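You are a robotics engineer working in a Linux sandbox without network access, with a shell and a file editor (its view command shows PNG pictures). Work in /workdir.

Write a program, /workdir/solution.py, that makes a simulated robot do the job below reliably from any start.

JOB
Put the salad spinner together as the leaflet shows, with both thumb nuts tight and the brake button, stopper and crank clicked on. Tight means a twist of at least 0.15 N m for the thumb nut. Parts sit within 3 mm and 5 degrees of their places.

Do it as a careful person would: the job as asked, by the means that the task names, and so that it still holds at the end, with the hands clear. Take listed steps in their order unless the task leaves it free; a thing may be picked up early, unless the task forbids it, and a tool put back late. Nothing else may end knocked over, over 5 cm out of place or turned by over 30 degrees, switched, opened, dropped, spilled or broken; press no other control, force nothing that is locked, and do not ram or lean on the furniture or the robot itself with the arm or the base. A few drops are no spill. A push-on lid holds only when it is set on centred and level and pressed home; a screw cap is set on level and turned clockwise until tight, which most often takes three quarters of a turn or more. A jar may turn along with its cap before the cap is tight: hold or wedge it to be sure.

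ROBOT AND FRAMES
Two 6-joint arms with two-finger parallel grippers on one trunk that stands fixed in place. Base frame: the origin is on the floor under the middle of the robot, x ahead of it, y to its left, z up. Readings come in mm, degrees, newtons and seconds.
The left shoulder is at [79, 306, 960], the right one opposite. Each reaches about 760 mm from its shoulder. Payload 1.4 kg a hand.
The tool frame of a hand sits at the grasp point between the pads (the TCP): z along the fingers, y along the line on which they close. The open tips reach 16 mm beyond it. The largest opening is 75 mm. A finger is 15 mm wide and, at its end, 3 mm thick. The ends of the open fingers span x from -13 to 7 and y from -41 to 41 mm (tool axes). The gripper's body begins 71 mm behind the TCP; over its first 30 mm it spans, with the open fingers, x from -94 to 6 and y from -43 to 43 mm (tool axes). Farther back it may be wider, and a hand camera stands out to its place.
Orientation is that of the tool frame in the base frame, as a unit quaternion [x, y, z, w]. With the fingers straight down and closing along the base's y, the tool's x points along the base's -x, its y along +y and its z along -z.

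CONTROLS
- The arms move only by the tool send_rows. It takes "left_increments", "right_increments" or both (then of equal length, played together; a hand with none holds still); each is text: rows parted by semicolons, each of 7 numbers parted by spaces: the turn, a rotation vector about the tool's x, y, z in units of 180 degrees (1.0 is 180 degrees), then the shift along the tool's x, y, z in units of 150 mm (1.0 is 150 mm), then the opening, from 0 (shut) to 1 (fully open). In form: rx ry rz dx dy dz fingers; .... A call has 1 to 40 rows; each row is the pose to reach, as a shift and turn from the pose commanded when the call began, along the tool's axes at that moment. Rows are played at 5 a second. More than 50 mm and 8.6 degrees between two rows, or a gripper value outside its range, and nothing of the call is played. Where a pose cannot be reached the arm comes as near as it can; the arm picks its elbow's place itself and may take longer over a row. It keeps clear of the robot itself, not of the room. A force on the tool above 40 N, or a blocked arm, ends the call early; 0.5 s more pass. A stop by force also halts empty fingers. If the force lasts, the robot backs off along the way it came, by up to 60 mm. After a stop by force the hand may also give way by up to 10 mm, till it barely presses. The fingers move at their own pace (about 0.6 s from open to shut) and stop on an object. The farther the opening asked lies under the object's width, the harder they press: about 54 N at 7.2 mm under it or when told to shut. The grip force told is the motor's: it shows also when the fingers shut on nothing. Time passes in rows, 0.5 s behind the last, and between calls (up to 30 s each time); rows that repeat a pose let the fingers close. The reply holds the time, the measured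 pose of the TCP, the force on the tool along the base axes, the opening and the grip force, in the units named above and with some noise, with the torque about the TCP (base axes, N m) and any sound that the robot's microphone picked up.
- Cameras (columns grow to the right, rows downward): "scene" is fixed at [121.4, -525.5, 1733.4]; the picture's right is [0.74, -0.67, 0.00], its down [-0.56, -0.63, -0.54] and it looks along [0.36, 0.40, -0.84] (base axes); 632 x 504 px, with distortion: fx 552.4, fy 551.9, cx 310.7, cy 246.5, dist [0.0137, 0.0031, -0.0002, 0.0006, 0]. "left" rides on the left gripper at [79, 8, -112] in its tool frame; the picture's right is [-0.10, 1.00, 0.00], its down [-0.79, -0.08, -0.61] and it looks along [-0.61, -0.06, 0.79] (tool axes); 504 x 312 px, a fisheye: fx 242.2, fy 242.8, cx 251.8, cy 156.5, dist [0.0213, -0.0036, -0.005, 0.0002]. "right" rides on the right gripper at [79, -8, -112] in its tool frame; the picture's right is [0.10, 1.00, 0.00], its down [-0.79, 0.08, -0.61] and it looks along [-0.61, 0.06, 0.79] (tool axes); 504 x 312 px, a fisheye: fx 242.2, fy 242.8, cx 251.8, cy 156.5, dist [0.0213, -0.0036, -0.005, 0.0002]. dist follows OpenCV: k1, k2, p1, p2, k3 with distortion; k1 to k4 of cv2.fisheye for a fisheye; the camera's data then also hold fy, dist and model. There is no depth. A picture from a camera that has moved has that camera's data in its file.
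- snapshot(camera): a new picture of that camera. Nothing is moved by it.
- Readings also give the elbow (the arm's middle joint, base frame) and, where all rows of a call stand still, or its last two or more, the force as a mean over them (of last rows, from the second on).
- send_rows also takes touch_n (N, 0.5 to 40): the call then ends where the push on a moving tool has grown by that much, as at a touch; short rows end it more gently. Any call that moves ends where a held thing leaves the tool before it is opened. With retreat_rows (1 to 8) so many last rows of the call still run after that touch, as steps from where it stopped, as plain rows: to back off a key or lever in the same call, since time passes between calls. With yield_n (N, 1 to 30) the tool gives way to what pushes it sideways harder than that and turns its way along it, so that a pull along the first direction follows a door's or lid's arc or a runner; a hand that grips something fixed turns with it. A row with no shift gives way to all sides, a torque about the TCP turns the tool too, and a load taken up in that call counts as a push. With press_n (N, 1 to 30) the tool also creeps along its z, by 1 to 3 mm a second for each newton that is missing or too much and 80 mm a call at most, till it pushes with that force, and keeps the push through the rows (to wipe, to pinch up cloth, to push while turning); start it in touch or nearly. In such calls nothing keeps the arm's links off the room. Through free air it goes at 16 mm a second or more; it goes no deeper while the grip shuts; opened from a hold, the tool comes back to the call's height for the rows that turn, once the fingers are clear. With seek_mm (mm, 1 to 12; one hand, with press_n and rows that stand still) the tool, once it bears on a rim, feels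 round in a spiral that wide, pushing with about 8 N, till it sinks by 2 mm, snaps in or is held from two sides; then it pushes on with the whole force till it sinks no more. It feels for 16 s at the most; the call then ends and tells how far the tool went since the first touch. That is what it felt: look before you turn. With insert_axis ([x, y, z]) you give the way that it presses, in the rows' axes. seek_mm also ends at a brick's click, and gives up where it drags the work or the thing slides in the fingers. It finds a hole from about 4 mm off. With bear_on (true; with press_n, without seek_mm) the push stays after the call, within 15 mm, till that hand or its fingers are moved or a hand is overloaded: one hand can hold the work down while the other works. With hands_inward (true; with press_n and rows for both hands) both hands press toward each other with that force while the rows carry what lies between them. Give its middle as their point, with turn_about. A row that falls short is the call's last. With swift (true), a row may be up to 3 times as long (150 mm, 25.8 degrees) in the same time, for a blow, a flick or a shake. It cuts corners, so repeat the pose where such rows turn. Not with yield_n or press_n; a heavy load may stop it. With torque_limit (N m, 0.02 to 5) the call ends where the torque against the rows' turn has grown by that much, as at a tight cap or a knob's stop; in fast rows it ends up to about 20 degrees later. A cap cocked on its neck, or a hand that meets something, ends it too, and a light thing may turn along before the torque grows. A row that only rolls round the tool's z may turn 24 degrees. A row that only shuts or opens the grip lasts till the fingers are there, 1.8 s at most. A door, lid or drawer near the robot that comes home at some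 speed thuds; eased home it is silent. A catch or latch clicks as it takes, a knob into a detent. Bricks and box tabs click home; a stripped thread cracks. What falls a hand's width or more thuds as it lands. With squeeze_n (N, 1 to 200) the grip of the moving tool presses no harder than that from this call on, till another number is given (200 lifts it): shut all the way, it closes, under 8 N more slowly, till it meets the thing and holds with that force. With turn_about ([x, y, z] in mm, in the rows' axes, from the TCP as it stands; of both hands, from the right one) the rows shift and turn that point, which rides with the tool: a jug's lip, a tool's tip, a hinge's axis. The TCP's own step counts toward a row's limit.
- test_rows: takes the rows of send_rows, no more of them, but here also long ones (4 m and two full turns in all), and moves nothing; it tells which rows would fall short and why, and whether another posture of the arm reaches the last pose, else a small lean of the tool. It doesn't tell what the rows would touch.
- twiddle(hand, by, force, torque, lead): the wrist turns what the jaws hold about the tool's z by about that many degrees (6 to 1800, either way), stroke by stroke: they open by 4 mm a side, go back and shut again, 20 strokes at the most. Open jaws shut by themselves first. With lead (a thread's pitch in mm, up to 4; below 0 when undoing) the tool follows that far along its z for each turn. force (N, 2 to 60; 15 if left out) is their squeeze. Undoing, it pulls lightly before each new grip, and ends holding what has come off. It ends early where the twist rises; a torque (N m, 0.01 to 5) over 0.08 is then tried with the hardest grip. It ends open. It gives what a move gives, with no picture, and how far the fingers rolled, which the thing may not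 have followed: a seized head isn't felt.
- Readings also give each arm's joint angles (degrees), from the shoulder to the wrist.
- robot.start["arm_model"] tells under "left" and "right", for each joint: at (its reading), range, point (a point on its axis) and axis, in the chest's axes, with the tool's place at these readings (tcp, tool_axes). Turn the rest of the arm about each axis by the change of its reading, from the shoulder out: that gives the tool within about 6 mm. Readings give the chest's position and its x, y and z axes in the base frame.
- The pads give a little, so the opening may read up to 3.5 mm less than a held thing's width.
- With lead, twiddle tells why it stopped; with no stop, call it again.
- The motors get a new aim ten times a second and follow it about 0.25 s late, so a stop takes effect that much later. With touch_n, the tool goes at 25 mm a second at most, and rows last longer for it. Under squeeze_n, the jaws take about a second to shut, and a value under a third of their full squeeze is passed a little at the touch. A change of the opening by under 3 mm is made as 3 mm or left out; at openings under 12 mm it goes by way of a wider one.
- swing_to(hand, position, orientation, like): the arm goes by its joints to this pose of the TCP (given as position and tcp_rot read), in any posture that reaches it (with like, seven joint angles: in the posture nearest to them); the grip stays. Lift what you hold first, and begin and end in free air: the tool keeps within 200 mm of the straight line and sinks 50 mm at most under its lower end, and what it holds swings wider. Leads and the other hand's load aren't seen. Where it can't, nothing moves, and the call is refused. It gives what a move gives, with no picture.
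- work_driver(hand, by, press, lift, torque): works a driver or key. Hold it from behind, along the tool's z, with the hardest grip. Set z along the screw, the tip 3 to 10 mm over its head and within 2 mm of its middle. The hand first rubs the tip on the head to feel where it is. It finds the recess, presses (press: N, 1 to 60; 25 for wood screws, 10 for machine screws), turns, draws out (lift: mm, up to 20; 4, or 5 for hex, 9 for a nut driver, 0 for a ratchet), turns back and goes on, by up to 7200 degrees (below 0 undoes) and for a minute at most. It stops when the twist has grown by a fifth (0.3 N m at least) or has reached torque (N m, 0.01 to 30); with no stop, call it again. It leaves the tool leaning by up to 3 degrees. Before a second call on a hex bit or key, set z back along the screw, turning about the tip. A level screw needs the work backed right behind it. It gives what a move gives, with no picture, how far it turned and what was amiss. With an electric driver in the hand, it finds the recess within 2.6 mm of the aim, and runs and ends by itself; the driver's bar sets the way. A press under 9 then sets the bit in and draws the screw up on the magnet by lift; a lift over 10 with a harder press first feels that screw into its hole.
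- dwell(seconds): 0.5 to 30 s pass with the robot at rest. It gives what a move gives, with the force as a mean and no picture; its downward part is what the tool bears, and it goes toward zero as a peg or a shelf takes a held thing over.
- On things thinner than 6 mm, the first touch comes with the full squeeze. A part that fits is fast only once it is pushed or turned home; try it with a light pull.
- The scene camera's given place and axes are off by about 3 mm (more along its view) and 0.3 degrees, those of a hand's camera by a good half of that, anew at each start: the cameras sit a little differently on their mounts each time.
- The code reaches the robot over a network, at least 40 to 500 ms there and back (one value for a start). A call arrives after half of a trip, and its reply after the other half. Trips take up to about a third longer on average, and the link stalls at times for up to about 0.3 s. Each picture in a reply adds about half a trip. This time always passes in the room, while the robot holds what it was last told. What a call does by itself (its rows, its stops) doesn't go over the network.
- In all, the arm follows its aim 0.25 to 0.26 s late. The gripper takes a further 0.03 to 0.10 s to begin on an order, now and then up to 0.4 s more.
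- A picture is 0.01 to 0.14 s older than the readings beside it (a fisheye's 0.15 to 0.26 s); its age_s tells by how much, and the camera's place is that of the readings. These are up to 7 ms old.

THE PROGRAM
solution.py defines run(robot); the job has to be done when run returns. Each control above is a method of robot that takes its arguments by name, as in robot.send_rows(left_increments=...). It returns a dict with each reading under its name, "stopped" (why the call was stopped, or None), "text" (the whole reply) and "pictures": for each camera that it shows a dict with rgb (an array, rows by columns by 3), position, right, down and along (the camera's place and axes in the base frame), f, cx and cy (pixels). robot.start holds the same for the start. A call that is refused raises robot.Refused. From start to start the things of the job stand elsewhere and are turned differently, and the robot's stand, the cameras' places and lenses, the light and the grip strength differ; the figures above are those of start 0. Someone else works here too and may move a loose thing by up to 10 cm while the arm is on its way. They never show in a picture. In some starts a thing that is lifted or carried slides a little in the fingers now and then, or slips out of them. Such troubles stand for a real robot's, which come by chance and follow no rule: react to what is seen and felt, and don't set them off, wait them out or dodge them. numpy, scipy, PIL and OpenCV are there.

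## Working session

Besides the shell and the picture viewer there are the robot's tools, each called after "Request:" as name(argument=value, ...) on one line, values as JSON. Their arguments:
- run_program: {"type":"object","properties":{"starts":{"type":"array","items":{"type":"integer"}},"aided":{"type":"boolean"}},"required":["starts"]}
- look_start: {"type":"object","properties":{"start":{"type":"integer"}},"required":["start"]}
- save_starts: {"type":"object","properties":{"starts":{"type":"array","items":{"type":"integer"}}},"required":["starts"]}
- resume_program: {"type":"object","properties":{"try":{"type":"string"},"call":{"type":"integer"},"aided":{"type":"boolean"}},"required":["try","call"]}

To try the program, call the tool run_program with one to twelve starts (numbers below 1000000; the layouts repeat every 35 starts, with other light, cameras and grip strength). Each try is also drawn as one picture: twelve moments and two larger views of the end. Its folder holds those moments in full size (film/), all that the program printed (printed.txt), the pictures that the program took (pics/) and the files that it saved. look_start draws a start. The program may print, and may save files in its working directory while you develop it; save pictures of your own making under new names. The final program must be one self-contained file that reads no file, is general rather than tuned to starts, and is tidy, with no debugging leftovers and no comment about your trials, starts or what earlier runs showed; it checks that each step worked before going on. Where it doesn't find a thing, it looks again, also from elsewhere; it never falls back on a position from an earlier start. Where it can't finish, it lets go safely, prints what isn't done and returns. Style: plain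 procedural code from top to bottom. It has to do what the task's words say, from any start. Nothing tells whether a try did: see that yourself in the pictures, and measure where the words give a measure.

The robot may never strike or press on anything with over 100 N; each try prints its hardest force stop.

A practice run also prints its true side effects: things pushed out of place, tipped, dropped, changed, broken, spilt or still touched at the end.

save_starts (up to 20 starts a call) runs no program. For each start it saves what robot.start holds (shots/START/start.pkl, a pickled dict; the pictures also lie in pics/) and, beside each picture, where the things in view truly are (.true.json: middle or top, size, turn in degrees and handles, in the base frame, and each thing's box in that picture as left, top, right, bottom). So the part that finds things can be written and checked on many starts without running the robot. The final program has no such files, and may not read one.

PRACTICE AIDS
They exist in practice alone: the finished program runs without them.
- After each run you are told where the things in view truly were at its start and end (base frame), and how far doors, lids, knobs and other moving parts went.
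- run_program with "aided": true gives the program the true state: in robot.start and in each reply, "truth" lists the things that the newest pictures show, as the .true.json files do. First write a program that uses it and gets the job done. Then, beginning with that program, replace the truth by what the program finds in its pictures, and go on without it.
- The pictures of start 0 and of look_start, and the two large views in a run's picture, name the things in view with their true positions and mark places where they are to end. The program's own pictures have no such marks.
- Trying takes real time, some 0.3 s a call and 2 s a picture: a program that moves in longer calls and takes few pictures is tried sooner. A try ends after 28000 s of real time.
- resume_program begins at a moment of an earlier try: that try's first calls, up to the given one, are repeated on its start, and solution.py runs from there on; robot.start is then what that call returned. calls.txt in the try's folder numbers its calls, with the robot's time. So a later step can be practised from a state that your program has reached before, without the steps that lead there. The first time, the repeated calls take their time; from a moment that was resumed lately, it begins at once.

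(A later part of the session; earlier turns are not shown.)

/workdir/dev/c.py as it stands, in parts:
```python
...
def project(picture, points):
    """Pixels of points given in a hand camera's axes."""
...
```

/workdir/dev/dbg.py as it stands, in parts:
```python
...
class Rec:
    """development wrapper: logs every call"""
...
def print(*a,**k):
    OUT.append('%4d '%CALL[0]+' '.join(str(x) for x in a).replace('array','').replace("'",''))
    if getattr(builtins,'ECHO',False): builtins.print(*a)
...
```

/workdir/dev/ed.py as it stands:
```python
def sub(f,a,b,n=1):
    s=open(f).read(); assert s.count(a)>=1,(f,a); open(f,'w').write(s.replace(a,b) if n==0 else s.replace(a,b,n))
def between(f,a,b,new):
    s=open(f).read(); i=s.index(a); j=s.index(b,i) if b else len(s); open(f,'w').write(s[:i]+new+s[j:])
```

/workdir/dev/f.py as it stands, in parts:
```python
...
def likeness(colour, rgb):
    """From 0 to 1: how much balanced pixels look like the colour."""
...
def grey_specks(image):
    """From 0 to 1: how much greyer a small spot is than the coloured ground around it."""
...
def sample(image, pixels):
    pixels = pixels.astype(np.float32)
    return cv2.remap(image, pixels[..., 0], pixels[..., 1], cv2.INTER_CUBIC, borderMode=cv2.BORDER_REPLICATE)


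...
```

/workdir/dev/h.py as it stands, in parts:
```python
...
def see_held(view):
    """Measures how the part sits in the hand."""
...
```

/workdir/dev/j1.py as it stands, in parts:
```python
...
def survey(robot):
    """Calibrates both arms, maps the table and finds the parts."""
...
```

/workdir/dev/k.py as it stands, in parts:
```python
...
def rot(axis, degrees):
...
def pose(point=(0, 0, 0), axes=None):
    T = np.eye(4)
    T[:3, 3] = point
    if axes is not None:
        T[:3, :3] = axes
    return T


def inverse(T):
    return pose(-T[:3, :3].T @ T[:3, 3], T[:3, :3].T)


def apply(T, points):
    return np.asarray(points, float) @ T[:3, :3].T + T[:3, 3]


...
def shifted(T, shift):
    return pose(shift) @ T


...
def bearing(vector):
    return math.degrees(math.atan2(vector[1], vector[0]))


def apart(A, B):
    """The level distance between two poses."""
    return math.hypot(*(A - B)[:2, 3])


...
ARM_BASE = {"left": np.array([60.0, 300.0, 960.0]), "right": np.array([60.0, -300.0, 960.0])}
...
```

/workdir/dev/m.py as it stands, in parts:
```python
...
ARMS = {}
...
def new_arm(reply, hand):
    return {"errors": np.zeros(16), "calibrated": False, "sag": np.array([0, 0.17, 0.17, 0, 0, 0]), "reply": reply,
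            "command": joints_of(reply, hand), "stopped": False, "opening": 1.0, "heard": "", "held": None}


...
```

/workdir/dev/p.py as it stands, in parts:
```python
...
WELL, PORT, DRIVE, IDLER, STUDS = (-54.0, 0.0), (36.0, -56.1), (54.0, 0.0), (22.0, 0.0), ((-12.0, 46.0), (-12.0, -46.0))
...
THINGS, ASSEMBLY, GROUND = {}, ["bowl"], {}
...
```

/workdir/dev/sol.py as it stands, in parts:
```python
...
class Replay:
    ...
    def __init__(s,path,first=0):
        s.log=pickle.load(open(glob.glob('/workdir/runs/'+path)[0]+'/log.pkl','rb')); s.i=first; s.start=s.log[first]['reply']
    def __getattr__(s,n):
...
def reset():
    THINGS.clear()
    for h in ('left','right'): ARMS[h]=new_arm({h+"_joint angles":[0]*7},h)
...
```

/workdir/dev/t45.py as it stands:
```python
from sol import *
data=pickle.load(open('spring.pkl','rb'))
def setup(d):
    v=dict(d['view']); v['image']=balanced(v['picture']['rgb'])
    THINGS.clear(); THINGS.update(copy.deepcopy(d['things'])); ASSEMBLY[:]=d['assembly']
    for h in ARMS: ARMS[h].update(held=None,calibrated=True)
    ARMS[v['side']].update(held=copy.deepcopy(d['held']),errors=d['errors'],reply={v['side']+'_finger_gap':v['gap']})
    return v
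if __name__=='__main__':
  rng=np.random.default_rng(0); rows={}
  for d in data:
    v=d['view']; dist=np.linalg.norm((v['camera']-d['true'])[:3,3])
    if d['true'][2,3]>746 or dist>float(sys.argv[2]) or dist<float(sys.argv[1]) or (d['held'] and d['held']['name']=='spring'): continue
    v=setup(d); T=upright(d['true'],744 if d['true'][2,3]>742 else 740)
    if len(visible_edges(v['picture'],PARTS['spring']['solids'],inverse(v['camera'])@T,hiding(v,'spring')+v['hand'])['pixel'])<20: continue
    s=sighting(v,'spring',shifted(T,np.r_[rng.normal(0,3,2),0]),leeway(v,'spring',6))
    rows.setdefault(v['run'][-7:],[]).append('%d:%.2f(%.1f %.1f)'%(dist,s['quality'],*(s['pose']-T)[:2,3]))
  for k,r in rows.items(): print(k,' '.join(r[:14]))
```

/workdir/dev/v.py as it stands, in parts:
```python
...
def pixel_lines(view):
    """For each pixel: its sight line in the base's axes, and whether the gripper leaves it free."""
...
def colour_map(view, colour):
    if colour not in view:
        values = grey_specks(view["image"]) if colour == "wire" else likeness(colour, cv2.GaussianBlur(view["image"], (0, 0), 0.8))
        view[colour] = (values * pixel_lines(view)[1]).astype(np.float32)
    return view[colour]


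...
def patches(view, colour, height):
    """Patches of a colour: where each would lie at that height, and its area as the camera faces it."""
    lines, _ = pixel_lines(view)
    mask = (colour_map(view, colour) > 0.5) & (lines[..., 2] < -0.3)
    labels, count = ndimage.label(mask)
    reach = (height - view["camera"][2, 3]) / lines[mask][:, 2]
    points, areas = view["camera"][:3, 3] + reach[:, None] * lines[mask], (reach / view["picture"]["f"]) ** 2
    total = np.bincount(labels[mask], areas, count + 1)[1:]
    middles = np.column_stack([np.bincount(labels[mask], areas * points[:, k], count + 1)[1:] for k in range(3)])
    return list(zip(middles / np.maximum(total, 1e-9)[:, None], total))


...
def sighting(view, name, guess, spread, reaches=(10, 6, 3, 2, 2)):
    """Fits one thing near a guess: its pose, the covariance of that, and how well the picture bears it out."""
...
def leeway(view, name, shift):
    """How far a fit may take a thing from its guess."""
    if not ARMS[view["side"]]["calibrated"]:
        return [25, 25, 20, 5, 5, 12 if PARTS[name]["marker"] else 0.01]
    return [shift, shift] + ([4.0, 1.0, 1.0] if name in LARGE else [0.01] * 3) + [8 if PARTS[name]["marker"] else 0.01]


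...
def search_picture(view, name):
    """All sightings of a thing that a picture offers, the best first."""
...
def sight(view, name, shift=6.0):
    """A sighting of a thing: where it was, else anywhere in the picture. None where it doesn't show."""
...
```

View /tmp/a.png

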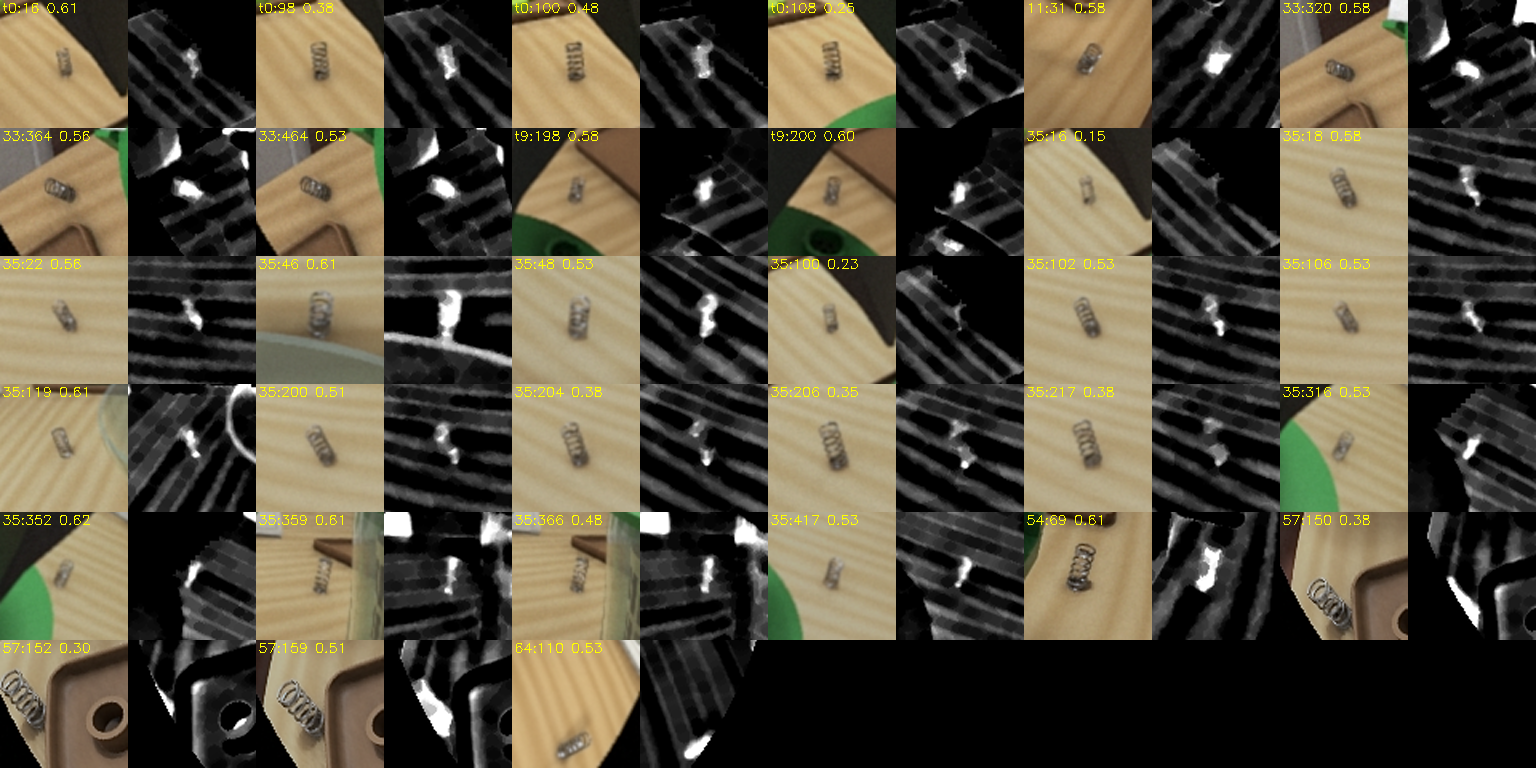

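```bash
cd /workdir/dev; python3 - <<'E'
from ed import *
between('f.py','def grey_specks(','def sample(','''def grey_specks(image):
    """From 0 to 1: how much greyer a small spot is than the coloured ground around it; a dark spot counts for more."""
    logs = np.log(cv2.GaussianBlur(image, (0, 0), 0.6) + 8.0)
    tones = np.dstack([logs[..., ::2] - logs[..., 1:2], (logs[..., 1] - 4) / 2])
    ground = cv2.medianBlur(np.clip(128 + 80 * tones, 0, 255).astype(np.uint8), 41) / 80.0 - 1.6
    depth = np.maximum(np.linalg.norm(ground[..., :2], axis=2), 1e-3)
    loss = (depth - np.sum((tones * ground)[..., :2], 2) / depth) / np.maximum(depth, 0.3)
    specks = np.clip(loss * np.clip(2.2 + 25 * (ground - tones)[..., 2], 2.2, 6), 0, 1)
    return cv2.morphologyEx(specks, cv2.MORPH_CLOSE, cv2.getStructuringElement(cv2.MORPH_ELLIPSE, (7, 7)))


''')
E
python3 t45.py 0 240 | cut -c1-330; python3 t45.py 240 420 | grep -E "t0|35|54|11"; python3 t46.py
```

```text
_start0 233:0.91(1.7 -1.7) 229:0.91(4.1 -1.2)
start11 202:0.91(1.3 0.7) 202:0.91(0.5 0.7) 236:0.91(1.6 0.2) 191:0.91(-0.6 2.5) 175:0.91(-1.4 3.6)
start31 203:0.91(2.2 2.9) 198:0.91(0.4 4.1) 233:0.91(1.1 3.4) 187:0.91(2.1 5.2) 170:0.91(1.5 4.9)
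start33 205:0.83(1.1 0.4) 203:0.91(-0.6 0.7) 237:0.81(-0.4 -0.7) 210:0.91(-0.8 0.7) 188:0.91(-0.8 0.5)
_start9 225:0.76(-0.5 1.5) 237:0.91(0.1 1.5) 232:0.91(-0.4 0.3) 208:0.91(-0.2 -0.3) 187:0.91(-0.5 -0.5)
start35 229:0.71(2.6 -1.7) 233:0.91(2.0 -1.5) 224:0.83(2.8 -1.8) 234:0.81(1.4 -1.6) 230:0.76(3.2 -2.3) 238:0.91(1.0 -1.9) 204:0.91(1.3 -3.0) 185:0.83(1.4 -2.9)
start43 232:0.91(-0.9 -0.6) 202:0.91(-1.2 -1.3) 194:0.91(-1.1 -1.2) 178:0.91(-1.2 -0.8)
start48 204:0.83(1.7 -0.8) 204:0.91(0.6 1.0) 235:0.88(1.1 -1.5) 208:0.91(0.7 -1.1) 187:0.91(1.3 -0.2)
start53 201:0.91(1.7 -0.4) 201:0.88(1.1 0.2) 233:0.91(1.1 -0.8) 208:0.91(-0.7 -0.9) 186:0.86(-1.2 -1.0)
start54 201:0.91(-0.3 1.1) 200:0.91(-0.2 0.3)
start57 187:0.91(1.3 0.5) 203:0.91(1.1 0.6) 200:0.91(-0.1 1.0) 224:0.42(0.2 3.0) 206:0.30(-2.5 6.6) 206:0.53(0.3 3.3) 231:0.88(2.5 -1.1) 196:0.88(2.1 -0.6) 178:0.91(1.8 0.0) 217:0.86(1.1 0.1) 194:0.91(1.2 -0.3) 211:0.91(2.0 -0.8) 219:0.78(1.3 -0.1) 195:0.91(1.3 -0.5)
start64 204:0.91(0.2 2.8) 204:0.91(-0.3 1.5)
_start0 356:0.91(2.4 -2.7) 397:0.76(-0.3 -4.8) 312:0.91(5.7 0.6) 352:0.91(3.1 -1.4) 368:0.91(2.0 -5.6) 406:0.91(-1.1 0.5) 365:0.91(1.0 -1.8) 300:0.91(2.7 -1.4) 300:0.83(0.9 -2.1) 289:0.56(3.0 4.1) 289:0.45(2.7 2.7) 356:0.91(0.7 -4.1)
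start11 274:0.91(-1.2 1.6) 373:0.91(-0.4 -0.4) 410:0.91(-0.7 -1.1) 322:0.91(-0.7 -2.5) 349:0.91(-1.1 -3.0) 396:0.91(-2.1 0.9) 283:0.91(-0.3 -0.5) 357:0.91(0.5 -0.7) 309:0.91(-1.1 0.1) 281:0.91(-1.0 -0.4) 280:0.91(-1.5 -0.1) 281:0.91(-1.6 -0.1) 281:0.91(-1.6 0.0) 283:0.91(-1.3 -0.1)
start31 383:0.91(2.7 0.5) 373:0.91(0.2 1.5) 306:0.91(1.6 0.6) 411:0.91(2.2 -1.0) 342:0.91(-0.4 -1.1) 315:0.91(1.1 -0.6) 318:0.91(1.4 -0.1) 301:0.91(2.9 0.3) 255:0.91(2.0 -0.4) 298:0.85(-1.2 -1.4) 315:0.91(0.2 -2.0) 318:0.91(-0.1 1.1) 318:0.91(0.8 0.9) 317:0.91(0.3 -0.4)
start33 329:0.91(-0.9 -0.9) 396:0.91(-1.0 -1.8) 335:0.91(-1.4 -1.7) 264:0.91(-0.8 0.3) 240:0.91(-0.9 0.1) 254:0.91(-0.2 0.4) 344:0.91(-0.9 -4.0) 389:0.81(-0.6 -4.5) 372:0.71(-0.3 -0.3) 357:0.91(0.9 -0.9) 337:0.91(0.0 -2.0) 366:0.91(-0.8 -2.4) 348:0.81(-0.5 -2.9) 365:0.91(-0.8 -1.4)
_start9 402:0.91(0.6 -0.6) 342:0.91(-0.1 -0.7) 292:0.91(-0.5 -0.6) 312:0.91(-0.1 2.5) 353:0.83(-0.4 -1.4) 263:0.91(-0.7 1.0) 260:0.91(-1.2 -0.8) 312:0.91(-0.9 1.3) 284:0.91(-2.1 -0.8) 275:0.91(0.3 -0.6) 258:0.86(-2.9 1.0) 348:0.91(-2.8 1.8) 350:0.91(-2.6 1.0) 327:0.91(-3.0 1.5)
start35 355:0.91(1.6 -2.2) 395:0.30(1.5 -1.7) 311:0.73(3.7 0.5) 348:0.78(3.4 -1.1) 368:0.91(2.7 -4.0) 404:0.91(-0.7 1.7) 364:0.86(5.8 -4.6) 261:0.86(3.9 -1.2) 398:0.88(4.5 -0.0) 355:0.88(3.4 -1.4) 394:0.48(1.8 -2.2) 309:0.81(3.3 0.4) 349:0.88(2.8 -1.4) 368:0.91(2.1 -4.8)
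start43 396:0.91(-1.2 -3.3) 358:0.91(0.1 -2.6) 413:0.91(0.8 -0.3) 321:0.91(-1.2 -1.6) 263:0.91(-0.2 -0.9) 353:0.91(-0.7 -1.6) 418:0.91(0.1 3.0) 273:0.83(-0.6 1.0) 257:0.83(-0.8 0.6) 260:0.83(-0.4 0.6) 278:0.91(-1.2 -0.9) 302:0.91(-0.7 -0.9) 278:0.91(-0.9 -1.6) 277:0.91(-0.5 -1.3)
start48 355:0.83(-0.6 0.0) 307:0.71(-0.3 1.2) 411:0.88(-0.6 -1.9) 347:0.86(-1.3 -1.3) 356:0.73(0.7 -2.9) 336:0.78(0.4 -7.5) 334:0.88(0.1 -4.0) 318:0.83(1.7 -4.0) 363:0.78(0.5 -1.3) 350:0.81(1.7 -2.1) 396:0.79(-1.9 -4.8)
start54 375:0.91(-0.5 -0.7) 344:0.83(-1.9 -0.7) 351:0.91(-1.4 -0.4) 413:0.73(3.6 -5.0) 298:0.91(5.3 -3.8) 303:0.76(6.6 -3.4) 258:0.81(4.4 -4.2)
start64 414:0.89(-4.5 2.5) 340:0.91(-1.9 0.8) 368:0.91(-0.7 -1.7) 331:0.91(0.2 -0.8) 341:0.91(-1.5 0.6) 390:0.91(1.5 -1.6) 401:0.90(-4.3 8.6) 372:0.91(-3.0 1.4) 367:0.91(-6.2 1.7) 411:0.91(-3.2 1.5) 408:0.91(-4.3 2.2) 387:0.91(-3.8 1.1) 337:0.66(-3.7 1.7) 411:0.91(-4.6 1.2)
```

View /tmp/a.png

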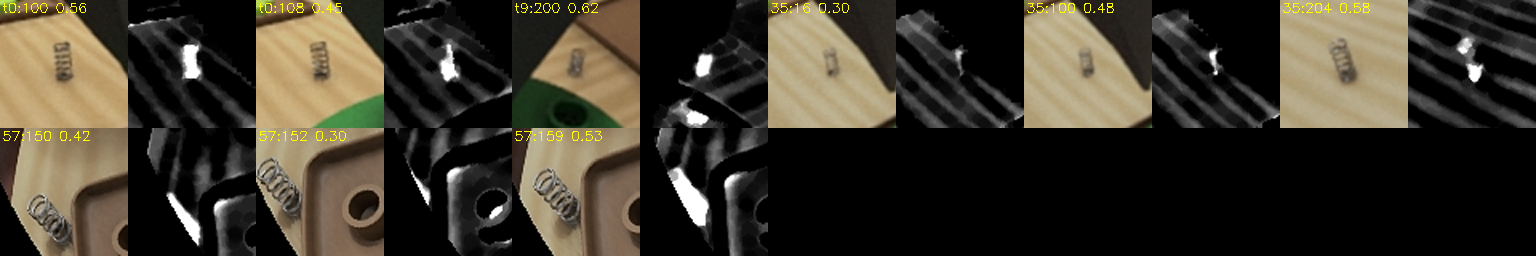

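```bash
cd /workdir/dev; cat > t47.py <<'E'
from sol import *
import time
_print=print
for run in sys.argv[1].split(','):
    R=Replay(run); reset(); GROUND.clear(); robot=Rec(R); ARMS.update({h:new_arm(robot.start,h) for h in ARM_BASE})
    g=globals(); g['print']=lambda *a,**k:None
    old=confirm
    def fake(robot,name,T): return False
    g['confirm']=fake; oldl=likely_places
    def lp(views,name):
        t=time.time(); P=oldl(views,name)
        if name=='spring':
            tr=robot.truth['brake spring']['centre']
            found=[s for v in views for s in search_picture(v,name)]
            _print(run,'%.1fs'%(time.time()-t),[(round(math.dist(T[:2,3],tr[:2])),sum(apart(s['pose'],T)<12 for s in found),int(T[2,3])) for T in P[:8]])
            raise EOFError
        return P
    g['likely_places']=lp
    try: survey(robot)
    except EOFError as e:
        if str(e): _print(run,e)
    g['likely_places']=oldl; g['confirm']=old
E
time python3 t47.py 038_start41,038_start35,038_start57,038_start48 & python3 t47.py 038_start43,038_start53,038_start54,038_start64; wait
```

```text
  candidate 1.35 [364.  70. 740.] E[-51.9 266.2 -4.0 y0 t0]
  candidate 1.32 [722. 240. 740.] E[306.0 435.5 -4.0 y0 t0]
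  candidate 1.22 [ 414. -195.  744.] E[-1.6 1.5 -0.0 y0 t0]
  candidate 1.00 [313. -34. 740.] E[-103.3 161.9 -4.0 y0 t0]
  candidate 0.95 [ 305. -533.  740.] E[-111.0 -337.1 -4.0 y0 t0]
  candidate 0.86 [ 305. -135.  744.] E[-110.6 60.9 0.0 y0 t0]
  candidate 0.80 [318. -76. 740.] E[-98.0 120.0 -4.0 y0 t0]
  candidate 0.71 [ 644. -298.  744.] E[227.9 -102.0 -0.0 y0 t0]
  candidate 0.71 [ 289. -188.  744.] E[-126.5 8.3 0.0 y0 t0]
  candidate 4.18 [ 390. -201.  740.] E[0.1 3.0 -0.0 y0 t0]
  candidate 0.96 [ 394. -316.  744.] E[4.4 -111.8 4.0 y0 t0]
  candidate 0.79 [ 705. -267.  740.] E[315.4 -62.6 0.0 y0 t0]
  candidate 0.71 [ 310. -118.  740.] E[-80.2 86.1 0.0 y0 t0]
  look spring right ('q0.91', array([-1. , -3.7, -0. ,  0. , -0. ,  0. ]), 'E[-0.9 -0.6 -0.0 y0 t0]')
  look spring right ('q0.91', array([-0.3, -0.7, -0. ,  0. , -0. ,  0. ]), 'E[-1.2 -1.3 -0.0 y0 t0]')
  candidate 2.55 [ 289. -270.  740.] E[1.4 -3.2 -0.0 y0 t0]
  candidate 1.17 [ 602. -210.  740.] E[314.1 57.4 -0.0 y0 t0]
  candidate 1.07 [ 385. -386.  744.] E[97.4 -118.5 4.0 y0 t0]
  candidate 0.81 [ 350. -329.  744.] E[61.5 -61.8 4.0 y0 t0]
  look spring right ('q0.91', array([ 0.3,  2.8, -0. , -0. ,  0. ,  0. ]), 'E[1.7 -0.4 -0.0 y0 t0]')
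  look spring right ('q0.86', array([-0.7,  0.7, -0. , -0. , -0. ,  0. ]), 'E[1.0 0.3 -0.0 y0 t0]')
  candidate 2.68 [ 382. -280.  740.] E[5.3 -3.7 -0.0 y0 t0]
  candidate 1.04 [ 570. -238.  740.] E[192.8 38.1 -0.0 y0 t0]
  candidate 0.95 [258. 117. 740.] E[-118.7 392.7 -0.0 y0 t0]
  candidate 0.86 [ 388. -398.  744.] E[11.4 -122.4 4.0 y0 t0]
  candidate 0.81 [ 672. -416.  740.] E[295.0 -139.6 -0.0 y0 t0]
  look spring right ('q0.91', array([-5.6,  4.7, -0. , -0. , -0. ,  0. ]), 'E[-0.3 1.1 -0.0 y0 t0]')
  look spring right ('q0.91', array([ 0.1, -0.8, -0. ,  0. ,  0. , -0. ]), 'E[-0.2 0.3 -0.0 y0 t0]')
  candidate 4.17 [ 563. -232.  740.] E[-1.9 0.8 -0.0 y0 t0]
  candidate 1.15 [ 714. -336.  740.] E[149.3 -102.6 -0.0 y0 t0]
  candidate 1.10 [ 261. -113.  740.] E[-304.3 119.9 -0.0 y0 t0]
  candidate 0.71 [ 259. -231.  740.] E[-305.7 2.1 0.0 y0 t0]
  candidate 0.71 [ 259. -329.  740.] E[-306.0 -96.5 0.0 y0 t0]
  look spring right ('q0.91', array([ 2.1,  1.9,  0. , -0. ,  0. ,  0. ]), 'E[0.2 2.8 0.0 y0 t0]')
  look spring right ('q0.91', array([-0.5, -1.2, -0. ,  0. , -0. , -0. ]), 'E[-0.3 1.5 0.0 y0 t0]')Traceback (most recent call last):
  File "/workdir/dev/t47.py", line 19, in <module>
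    try: survey(robot)
         ~~~~~~^^^^^^^
  File "j1.py", line 172, in survey
    any(confirm(robot, name, place) for place in places[:5])
    ~~~^^^^^^^^^^^^^^^^^^^^^^^^^^^^^^^^^^^^^^^^^^^^^^^^^^^^^
  File "j1.py", line 172, in <genexpr>
    any(confirm(robot, name, place) for place in places[:5])
        ~~~~~~~^^^^^^^^^^^^^^^^^^^^
  File "j1.py", line 122, in confirm
    shift = close_look(robot, name, turn, tilt, 260 if name in LARGE else 190)
  File "j1.py", line 109, in close_look
    seen = sight(look(robot, hand), name)
                 ~~~~^^^^^^^^^^^^^
  File "v.py", line 28, in look
    picture = robot.snapshot(camera=hand)["pictures"][hand]
              ~~~~~~~~~~~~~~~~~~~~~~~~~~~~~~~~~~~~~~~^^^^^^
KeyError: 'left'

real	0m12.005s
user	0m11.606s
sys	0m0.246s
```

```bash
cd /workdir/dev; cat > t47.py <<'E'
import sol
from sol import *
I=[]
for run in sys.argv[1].split(','):
    R=Replay(run); reset(); GROUND.clear(); robot=Rec(R); ARMS.update({h:new_arm(robot.start,h) for h in ARM_BASE})
    g=sol.__dict__; g['print']=lambda *a,**k:None
    oldl=g['likely_places']
    def lp(views,name):
        P=oldl(views,name)
        if name=='spring':
            tr=robot.truth['brake spring']['centre']
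            found=[s for v in views for s in search_picture(v,name)]
            print(run,[(round(math.dist(T[:2,3],tr[:2])),sum(apart(s['pose'],T)<12 for s in found),int(T[2,3])) for T in P[:8]])
            show=[(next(s for s in found if apart(s['pose'],T)<1)['view'],T,'F') for T in P[:4] if math.dist(T[:2,3],tr[:2])>15]
            if '41' in run: show+=[(v,pose([tr[0],tr[1],tr[2]-13]),'T') for v in views if math.dist(v['camera'][:3,3],tr)<420]
            for v,T,tag in show:
                c=project(v['picture'],apply(inverse(v['camera']),apply(T,(0,0,13))))
                half=40; x0=int(np.clip(c[0]-half,0,504-2*half)); y0=int(np.clip(c[1]-half,0,312-2*half))
                for m in [np.clip(v['image'][...,::-1],0,255).astype(np.uint8),np.dstack([(colour_map(v,'wire')*255).astype(np.uint8)]*3)]:
                    I.append(cv2.resize(m[y0:y0+2*half,x0:x0+2*half],None,fx=1.6,fy=1.6,interpolation=cv2.INTER_CUBIC)[::-1,::-1].copy())
                cv2.putText(I[-2],'%s %s %.2f'%(run[-2:],tag,sighting(v,name,T,leeway(v,name,6))['quality']),(2,12),0,.45,(0,255,255))
            raise EOFError
        return P
    g['likely_places']=lp
    try: survey(robot)
    except EOFError as e:
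        if str(e): print(run,e)
    g['likely_places']=oldl
cols=12; I=I[:96]
while len(I)%cols: I.append(I[0]*0)
cv2.imwrite('/tmp/a.png',np.vstack([np.hstack(I[i:i+cols]) for i in range(0,len(I),cols)]))
E
time python3 t47.py 038_start41,038_start35,038_start57,038_start48,038_start43,038_start53,038_start54,038_start64
```

```text
038_start41 [(271, 2, 740), (532, 1, 740), (2, 1, 743), (192, 1, 739), (355, 1, 739), (126, 1, 744), (155, 1, 739), (250, 1, 743)]
038_start35 [(4, 6, 739), (191, 1, 743), (287, 1, 743), (258, 1, 739), (645, 1, 739), (300, 1, 739)]
038_start57 [(5, 6, 739), (45, 2, 743), (636, 1, 740), (81, 1, 739), (258, 1, 743), (112, 1, 743)]
038_start48 [(5, 6, 744), (594, 1, 740)]
038_start43 [(3, 8, 739), (112, 1, 744), (322, 1, 740), (118, 1, 740)]
038_start53 [(3, 4, 739), (319, 1, 739), (153, 1, 743), (87, 1, 743)]
038_start54 [(6, 5, 739), (197, 1, 739), (410, 1, 739), (123, 1, 743), (326, 1, 739)]
038_start64 [(2, 8, 739), (181, 1, 739), (327, 1, 739), (306, 1, 740), (321, 1, 740)]
real	1m9.343s
user	1m11.361s
sys	0m0.487s
```

View /tmp/a.png

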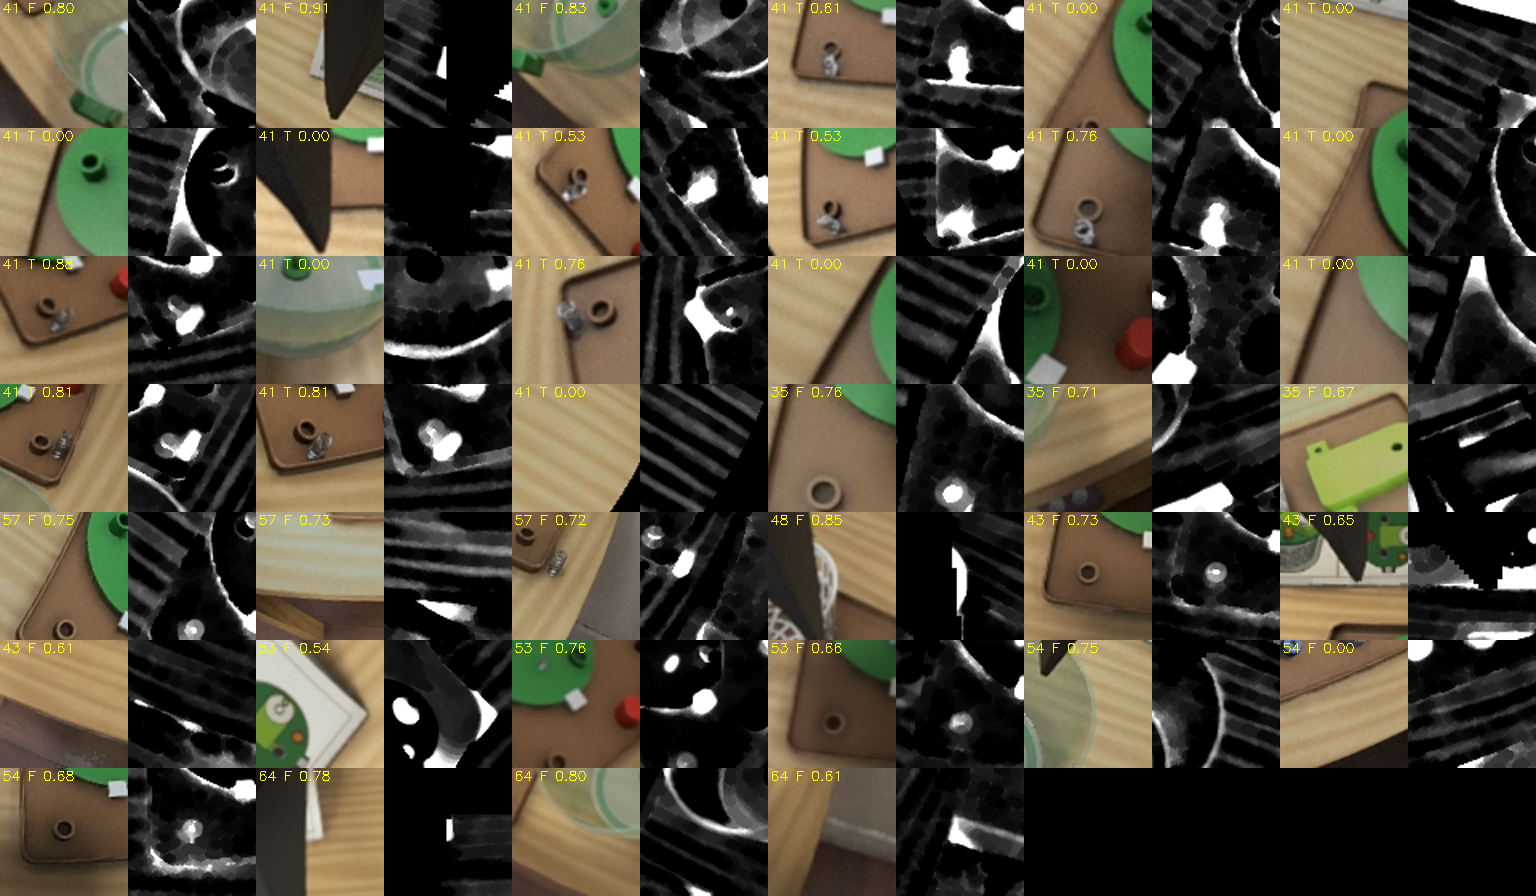

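```bash
cd /workdir/dev; python3 - <<'E'
from ed import *
between('f.py','def grey_specks(','def sample(','''def grey_specks(image):
    """From 0 to 1: how much greyer a small spot is than the coloured ground around it; a dark spot counts for more."""
    logs = np.log(cv2.GaussianBlur(image, (0, 0), 0.6) + 8.0)
    tones = np.dstack([np.linalg.norm(logs[..., ::2] - logs[..., 1:2], axis=2), logs[..., 1] - 2])
    tint, light = (cv2.medianBlur(np.clip(70 * tones[..., k], 0, 255).astype(np.uint8), 41) / 70.0 for k in (0, 1))
    specks = np.clip((tint - tones[..., 0]) / np.maximum(tint, 0.3) * np.clip(2.2 + 12 * (light - tones[..., 1]), 2.2, 6), 0, 1)
    for step, size in ((cv2.MORPH_CLOSE, 7), (cv2.MORPH_OPEN, 5)):
        specks = cv2.morphologyEx(specks, step, cv2.getStructuringElement(cv2.MORPH_ELLIPSE, (size, size)))
    return specks


''')
E
python3 t45.py 0 240 | cut -c1-330; python3 t45.py 240 420 | grep -E "t0|35|54|48" | cut -c1-300;  python3 t47.py 038_start41,038_start35,038_start57,038_start48,038_start43,038_start53,038_start54,038_start64
```

```text
_start0 233:0.91(2.0 -1.7) 229:0.91(4.0 -1.2)
start11 202:0.91(1.3 0.7) 202:0.91(0.4 0.8) 236:0.91(1.6 0.2) 191:0.91(-0.6 2.6) 175:0.91(-1.4 3.5)
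start31 203:0.91(2.3 2.9) 198:0.91(0.4 4.1) 233:0.91(1.2 3.5) 187:0.91(2.1 5.3) 170:0.91(1.6 4.9)
start33 205:0.91(1.2 0.4) 203:0.91(-0.5 0.7) 237:0.81(-0.3 -0.7) 210:0.91(-0.8 0.7) 188:0.91(-0.9 0.6)
_start9 225:0.78(-0.3 1.7) 237:0.91(0.1 1.6) 232:0.91(-0.4 0.4) 208:0.91(-0.2 -0.3) 187:0.91(-0.5 -0.4)
start35 229:0.67(2.6 -1.9) 233:0.91(2.2 -1.4) 224:0.76(3.0 -1.7) 234:0.81(1.5 -1.5) 230:0.71(3.5 -2.3) 238:0.91(0.9 -1.9) 204:0.88(1.5 -2.9) 185:0.78(1.5 -2.8)
start43 232:0.91(-0.7 -0.6) 202:0.91(-1.1 -1.3) 194:0.91(-1.2 -1.2) 178:0.91(-1.3 -0.9)
start48 204:0.86(1.7 -0.8) 204:0.91(0.7 1.1) 235:0.91(1.3 -1.5) 208:0.91(0.8 -1.1) 187:0.91(1.4 -0.2)
start53 201:0.91(1.8 -0.3) 201:0.91(1.1 0.4) 233:0.91(1.2 -0.8) 208:0.91(-0.8 -1.1) 186:0.83(-1.2 -0.9)
start54 201:0.91(-0.1 1.0) 200:0.91(-0.2 0.3)
start57 187:0.91(1.4 0.5) 203:0.91(1.2 0.5) 200:0.86(0.1 1.1) 224:0.39(-0.3 3.4) 206:0.32(-2.6 6.6) 206:0.51(-0.9 4.3) 231:0.88(2.5 -1.1) 196:0.88(2.1 -0.6) 178:0.91(1.9 0.0) 217:0.83(1.2 0.1) 194:0.91(1.3 -0.2) 211:0.86(2.1 -0.9) 219:0.76(1.4 -0.1) 195:0.91(1.4 -0.3)
start64 204:0.91(0.2 2.7) 204:0.91(-0.2 1.6)
_start0 356:0.91(2.2 -2.8) 397:0.53(-0.8 -4.9) 312:0.86(6.3 1.0) 352:0.91(3.8 -1.0) 368:0.91(1.9 -5.6) 406:0.88(-1.0 0.1) 365:0.91(1.2 -2.5) 300:0.91(3.4 -0.9) 300:0.53(3.4 2.6) 289:0.53(4.2 7.9) 289:0.43(4.2 7.7) 356:0.91(0.9 -4.1)
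start11 274:0.91(-1.2 1.4) 373:0.91(-0.5 -0.3) 410:0.91(-0.6 -1.2) 322:0.88(-0.7 -2.7) 349:0.91(-1.2 -2.9) 396:0.91(-2.2 0.2) 283:0.91(-0.3 -0.6) 357:0.91(0.6 -0.9) 309:0.91(-1.2 0.1) 281:0.91(-1.1 -0.5) 280:0.91(-1.6 -0.1) 281:0.91(-1.7 -0.2) 281:0.91(-1.7 0.0) 283:0.91(-1.4 -0.2)
start33 329:0.91(-0.9 -0.8) 396:0.91(-0.8 -1.8) 335:0.91(-1.3 -1.8) 264:0.91(-0.9 0.0) 240:0.91(-0.8 0.0) 254:0.91(-0.2 0.3) 344:0.91(-0.5 -4.3) 389:0.78(-0.7 -4.9) 372:0.64(0.7 2.2) 357:0.86(1.1 -1.7) 337:0.91(0.1 -2.1) 366:0.83(-1.0 -2.9) 348:0.73(-0.8 -4.4) 365:0.91(-0.6 -2.0)
_start9 402:0.91(0.8 -0.6) 342:0.91(0.0 -0.7) 292:0.91(-0.3 -0.6) 312:0.91(0.0 2.7) 353:0.79(0.5 -1.5) 263:0.91(-0.7 0.9) 260:0.91(-1.6 -1.0) 312:0.91(-0.8 1.3) 284:0.91(-1.7 -0.8) 275:0.91(0.5 -0.6) 258:0.91(-2.9 0.9) 348:0.91(-2.1 1.7) 350:0.91(-2.2 1.0) 327:0.91(-2.5 1.3)
start35 355:0.91(2.2 -2.2) 395:0.00(-2.1 -1.4) 311:0.51(8.0 6.1) 348:0.45(7.4 1.1) 368:0.88(3.2 -4.5) 404:0.73(-1.6 2.7) 364:0.68(6.2 -5.0) 261:0.63(4.6 -0.8) 398:0.53(9.5 3.2) 355:0.91(3.9 -1.2) 394:0.00(-4.1 -0.6) 309:0.43(8.3 5.5) 349:0.45(5.5 0.5) 368:0.91(1.6 -4.1)
start43 396:0.91(-1.1 -3.2) 358:0.91(-0.2 -2.5) 413:0.91(0.7 -0.7) 321:0.91(-1.2 -2.0) 263:0.91(-0.0 -1.0) 353:0.91(-1.0 -2.2) 418:0.91(0.1 2.3) 273:0.83(-0.7 0.9) 257:0.86(-0.8 0.4) 260:0.86(-0.5 0.3) 278:0.91(-1.1 -1.0) 302:0.91(-0.8 -0.9) 278:0.91(-0.9 -1.6) 277:0.91(-0.6 -1.3)
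start48 355:0.91(-0.4 -0.2) 307:0.78(-0.2 0.9) 411:0.91(-0.7 -1.8) 347:0.91(-1.3 -1.3) 356:0.68(0.8 -2.4) 336:0.78(0.5 -8.3) 334:0.88(-0.0 -4.2) 318:0.73(1.6 -3.7) 363:0.83(0.7 -1.1) 350:0.78(1.5 -1.6) 396:0.79(-1.2 -5.1)
start53 337:0.91(0.3 0.5) 337:0.91(0.7 -0.7) 365:0.91(1.6 -0.9) 274:0.91(1.5 -3.2) 348:0.91(1.5 0.1) 273:0.91(0.8 0.5) 259:0.91(0.1 0.5) 279:0.91(0.9 -0.2) 324:0.91(-0.5 0.8) 299:0.91(-0.2 -1.2) 285:0.91(-0.8 -0.4) 292:0.91(-0.9 0.0) 324:0.71(-1.8 -2.6) 361:0.91(1.9 -2.1)
start54 375:0.91(-0.0 -0.4) 344:0.78(-1.6 -1.7) 351:0.91(-1.3 0.1) 413:0.53(4.4 -8.8) 298:0.91(5.4 -4.1) 303:0.66(6.6 -4.5) 258:0.58(4.6 -5.2)
038_start41 [(2, 5, 743), (532, 1, 740), (264, 2, 740), (355, 1, 739), (133, 1, 743), (304, 1, 739), (126, 1, 739), (164, 1, 743)]
038_start35 [(2, 4, 739), (511, 1, 739), (191, 1, 743), (260, 1, 739), (287, 1, 743), (268, 1, 739), (258, 1, 739), (548, 1, 740)]
038_start57 [(5, 6, 739), (111, 2, 743), (657, 1, 744), (639, 1, 739), (45, 2, 743), (258, 1, 743), (123, 1, 744)]
038_start48 [(2, 6, 743), (597, 1, 740), (204, 1, 743)]
038_start43 [(2, 8, 739), (113, 1, 744), (91, 1, 739)]
038_start53 [(4, 4, 739), (319, 1, 739), (140, 1, 743), (153, 1, 743), (279, 1, 739)]
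038_start54 [(7, 4, 739), (190, 2, 744), (123, 1, 743), (326, 1, 739)]
038_start64 [(3, 8, 739), (304, 2, 739), (370, 1, 743)]
```

View /tmp/a.png

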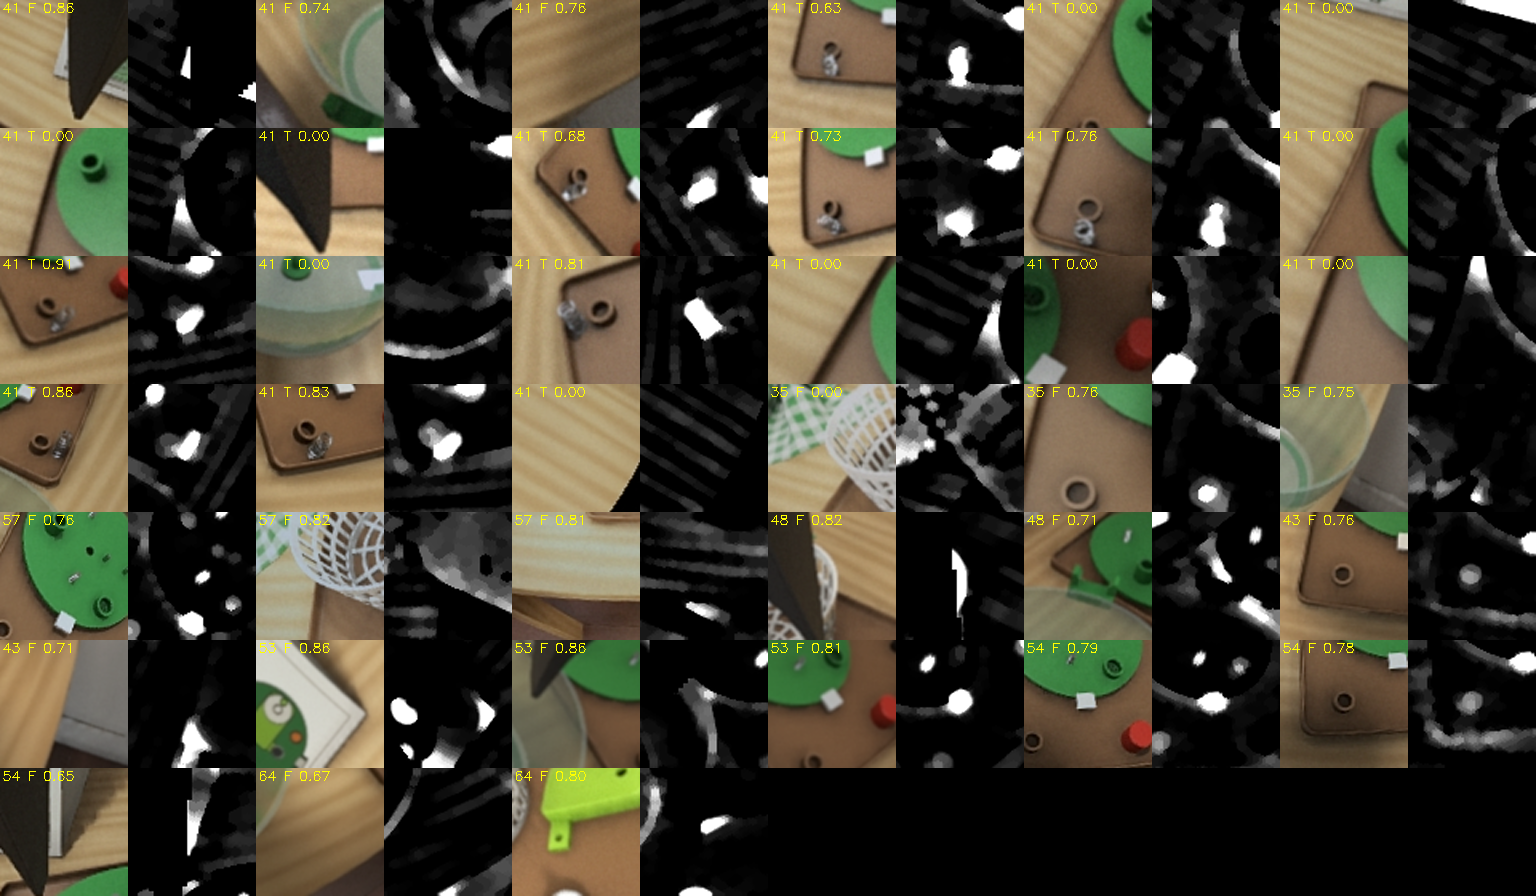

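```bash
cd /workdir/dev; python3 - <<'E'
from ed import *
sub('v.py','''        values = grey_specks(view["image"]) if colour == "wire" else likeness(colour, cv2.GaussianBlur(view["image"], (0, 0), 0.8))
        view[colour] = (values * pixel_lines(view)[1]).astype(np.float32)
''','''        values = grey_specks(view["image"]) if colour == "wire" else likeness(colour, cv2.GaussianBlur(view["image"], (0, 0), 0.8))
        view[colour] = values.astype(np.float32)
''')
sub('v.py','''    lines, _ = pixel_lines(view)
    mask = (colour_map(view, colour) > 0.5) & (lines[..., 2] < -0.3)''','''    lines, free = pixel_lines(view)
    mask = (colour_map(view, colour) > 0.5) & free & (lines[..., 2] < -0.3)''')
E
cat > t48.py <<'E'
from t45 import *
# held spring: error of see_held from a true start, relative to the lid's error in the same view
import sol; sol.print=lambda *a,**k:None
rng=np.random.default_rng(1); rows={}
for d in data:
    if not(d['held'] and d['held']['name']=='spring'): continue
    v=setup(d); held=ARMS[v['side']]['held']
    run=v['run']
    if run not in rows: rows[run]=[]; first=held['place'].copy()
    held['place']=first.copy()
    e0=((v['tool']@first)-d['true'])[:3,3]
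    base=np.zeros(3)
    if d['truths']['lid'] is not None and 'hover' in v['stack']:
        s=sight(v,'lid')
        if s: base=(s['pose']@pose(WELL+(0,))-d['truths']['lid']@pose(WELL+(0,)))[:3,3]
    else: base=base*np.nan
    out=[]
    for off in (0,3,-3):
        held['place']=shifted(first,[off,0,0]); see_held(v)
        out.append((inverse(v['tool'])[:3,:3]@((v['tool']@held['place']-v['tool']@first)[:3,3]))[:2])
        if off==0: e1=((v['tool']@held['place'])-d['true'])[:3,3]
    R=rot('z',-(bearing(v['tool'][:3,1])-90))
    rows[run].append('prior %s fit %s | dx %s'%((R@(e0-base)).round(1),(R@(e1-base)).round(1),np.round([o[0] for o in out],1)))
for k,r in rows.items(): print(k); print('\n'.join('   '+x for x in r[:5]))
E
python3 t48.py
```

```text
036_start11
   prior [nan nan nan] fit [nan nan nan] | dx [ 0.2  0.7 -0.4]
   prior [ 3.4 -1.2  1.2] fit [ 3.3 -0.9  1.1] | dx [ 0.1  0.6 -0.5]
   prior [ 3.  -0.2  1.9] fit [2.5 0.2 1.2] | dx [0.8 1.3 0.3]
036_start31
   prior [nan nan nan] fit [nan nan nan] | dx [-0.6 -0.1 -1.1]
   prior [ 3.9 -0.6  0. ] fit [4.  0.8 0.3] | dx [-0.2  0.3 -0.8]
   prior [ 4.5 -0.2  0.5] fit [4.8 1.1 1. ] | dx [-0.6  0.1 -1. ]
036_start33
   prior [nan nan nan] fit [nan nan nan] | dx [-0.7 -0.1 -1.4]
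   prior [ 0.9 -1.8  0. ] fit [0.9 0.3 0.1] | dx [-0.   0.6 -0.7]
   prior [ 0.3 -2.1  0.5] fit [-0.3 -0.1  0.1] | dx [ 0.6  1.3 -0. ]
036_start9
   prior [nan nan nan] fit [nan nan nan] | dx [-0.5  0.1 -1.1]
   prior [ 0.3 -1.1  1.1] fit [-0.  -0.8  1. ] | dx [ 0.3  0.9 -0.3]
   prior [-0.2 -0.7  1.2] fit [-1.1 -0.8  0.7] | dx [0.9 1.5 0.2]
   prior [-0.4 -1.1  1.7] fit [-0.8 -0.9  1.5] | dx [ 0.4  1.  -0.2]
038_start35
   prior [nan nan nan] fit [nan nan nan] | dx [0.8 1.4 0.2]
   prior [-3.3  0.6  4.8] fit [-4.   0.8  4. ] | dx [0.9 1.5 0.3]
   prior [-3.7 -0.2  5.2] fit [-4.7 -0.6  4.1] | dx [1.3 1.9 0.7]
   prior [-3.4  0.1  4.8] fit [-4.4 -0.3  3.6] | dx [1.4 2.  0.8]
   prior [-3.4 -0.3  4.8] fit [-4.1 -0.7  4.1] | dx [0.9 1.4 0.3]
038_start43
   prior [nan nan nan] fit [nan nan nan] | dx [-0.2  0.4 -0.8]
   prior [-4.6 -1.4  3.2] fit [-4.3  0.7  3.7] | dx [-0.5  0.  -1.1]
   prior [-3.3 -1.3  2.1] fit [-3.3  0.7  2.2] | dx [-0.   0.5 -0.6]
038_start48
   prior [nan nan nan] fit [nan nan nan] | dx [ 0.3  1.  -0.3]
   prior [ 1.  -0.1  0.9] fit [ 0.5 -1.3  0.4] | dx [ 0.6  1.2 -0.1]
   prior [0.7 0.5 1. ] fit [-0.7  0.   0. ] | dx [1.5 2.1 0.8]
038_start53
   prior [nan nan nan] fit [nan nan nan] | dx [-0.3  0.3 -1. ]
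   prior [ 2.3  1.1 -2.1] fit [ 1.5  0.6 -2.5] | dx [0.8 1.4 0.1]
   prior [ 1.8  1.2 -1.3] fit [ 1.   0.2 -1.7] | dx [0.8 1.4 0.1]
   prior [ 2.6  1.7 -2.3] fit [ 1.3  0.9 -3.1] | dx [1.4 2.  0.7]
   prior [ 1.8  0.8 -1.7] fit [ 0.4  0.4 -2.4] | dx [1.3 1.9 0.7]
038_start57
   prior [nan nan nan] fit [nan nan nan] | dx [ 0.   0.6 -0.6]
   prior [-1.3 -0.2  2.5] fit [-2.4 -2.4  1.1] | dx [1.6 2.3 0. ]
   prior [-1.2 -0.   2.6] fit [-1.8  0.6  1.9] | dx [0.8 1.4 0.2]
```

```bash
cd /workdir/dev; cat > t49.py <<'E'
from t45 import *
# false hits in views
import sol; sol.print=lambda *a,**k:None
from collections import Counter
I=[]; n=0; run=None
for d in data[::2]:
    if d['held'] or d['true'][2,3]>746: continue
    if d['view']['run']!=run:
        run=d['view']['run']; L=pickle.load(open('/workdir/runs/'+run+'/log.pkl','rb')); GROUND.clear(); GROUND.update(next(e['note']['state'] for e in L if 'state' in e.get('note',{}))['GROUND'])
    v=setup(d); THINGS.pop('spring',None); n+=1
    for nm,T in d['truths'].items():
        if T is not None and nm!='spring' and nm not in THINGS and 'nut' not in nm: THINGS[nm]=T
    for s in search_picture(v,'spring'):
        dist=np.linalg.norm((s['pose']-v['camera'])[:3,3])
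        if apart(s['pose'],d['true'])>12 and dist<290:
            c=project(v['picture'],apply(inverse(v['camera']),apply(s['pose'],(0,0,13))))
            half=40; x0=int(np.clip(c[0]-half,0,504-2*half)); y0=int(np.clip(c[1]-half,0,312-2*half))
            for m in [np.clip(v['image'][...,::-1],0,255).astype(np.uint8),np.dstack([(colour_map(v,'wire')*255).astype(np.uint8)]*3)]:
                I.append(cv2.resize(m[y0:y0+2*half,x0:x0+2*half],None,fx=1.6,fy=1.6,interpolation=cv2.INTER_CUBIC)[::-1,::-1].copy())
            cv2.putText(I[-2],'%s %d %.2f'%(run[-2:],dist,s['quality']),(2,12),0,.45,(0,255,255))
print(n,len(I)//2)
cols=12; I=I[:72]
while len(I)%cols: I.append(I[0]*0)
cv2.imwrite('/tmp/a.png',np.vstack([np.hstack(I[i:i+cols]) for i in range(0,len(I),cols)]))
E
python3 t49.py
```

```text
202 5
```

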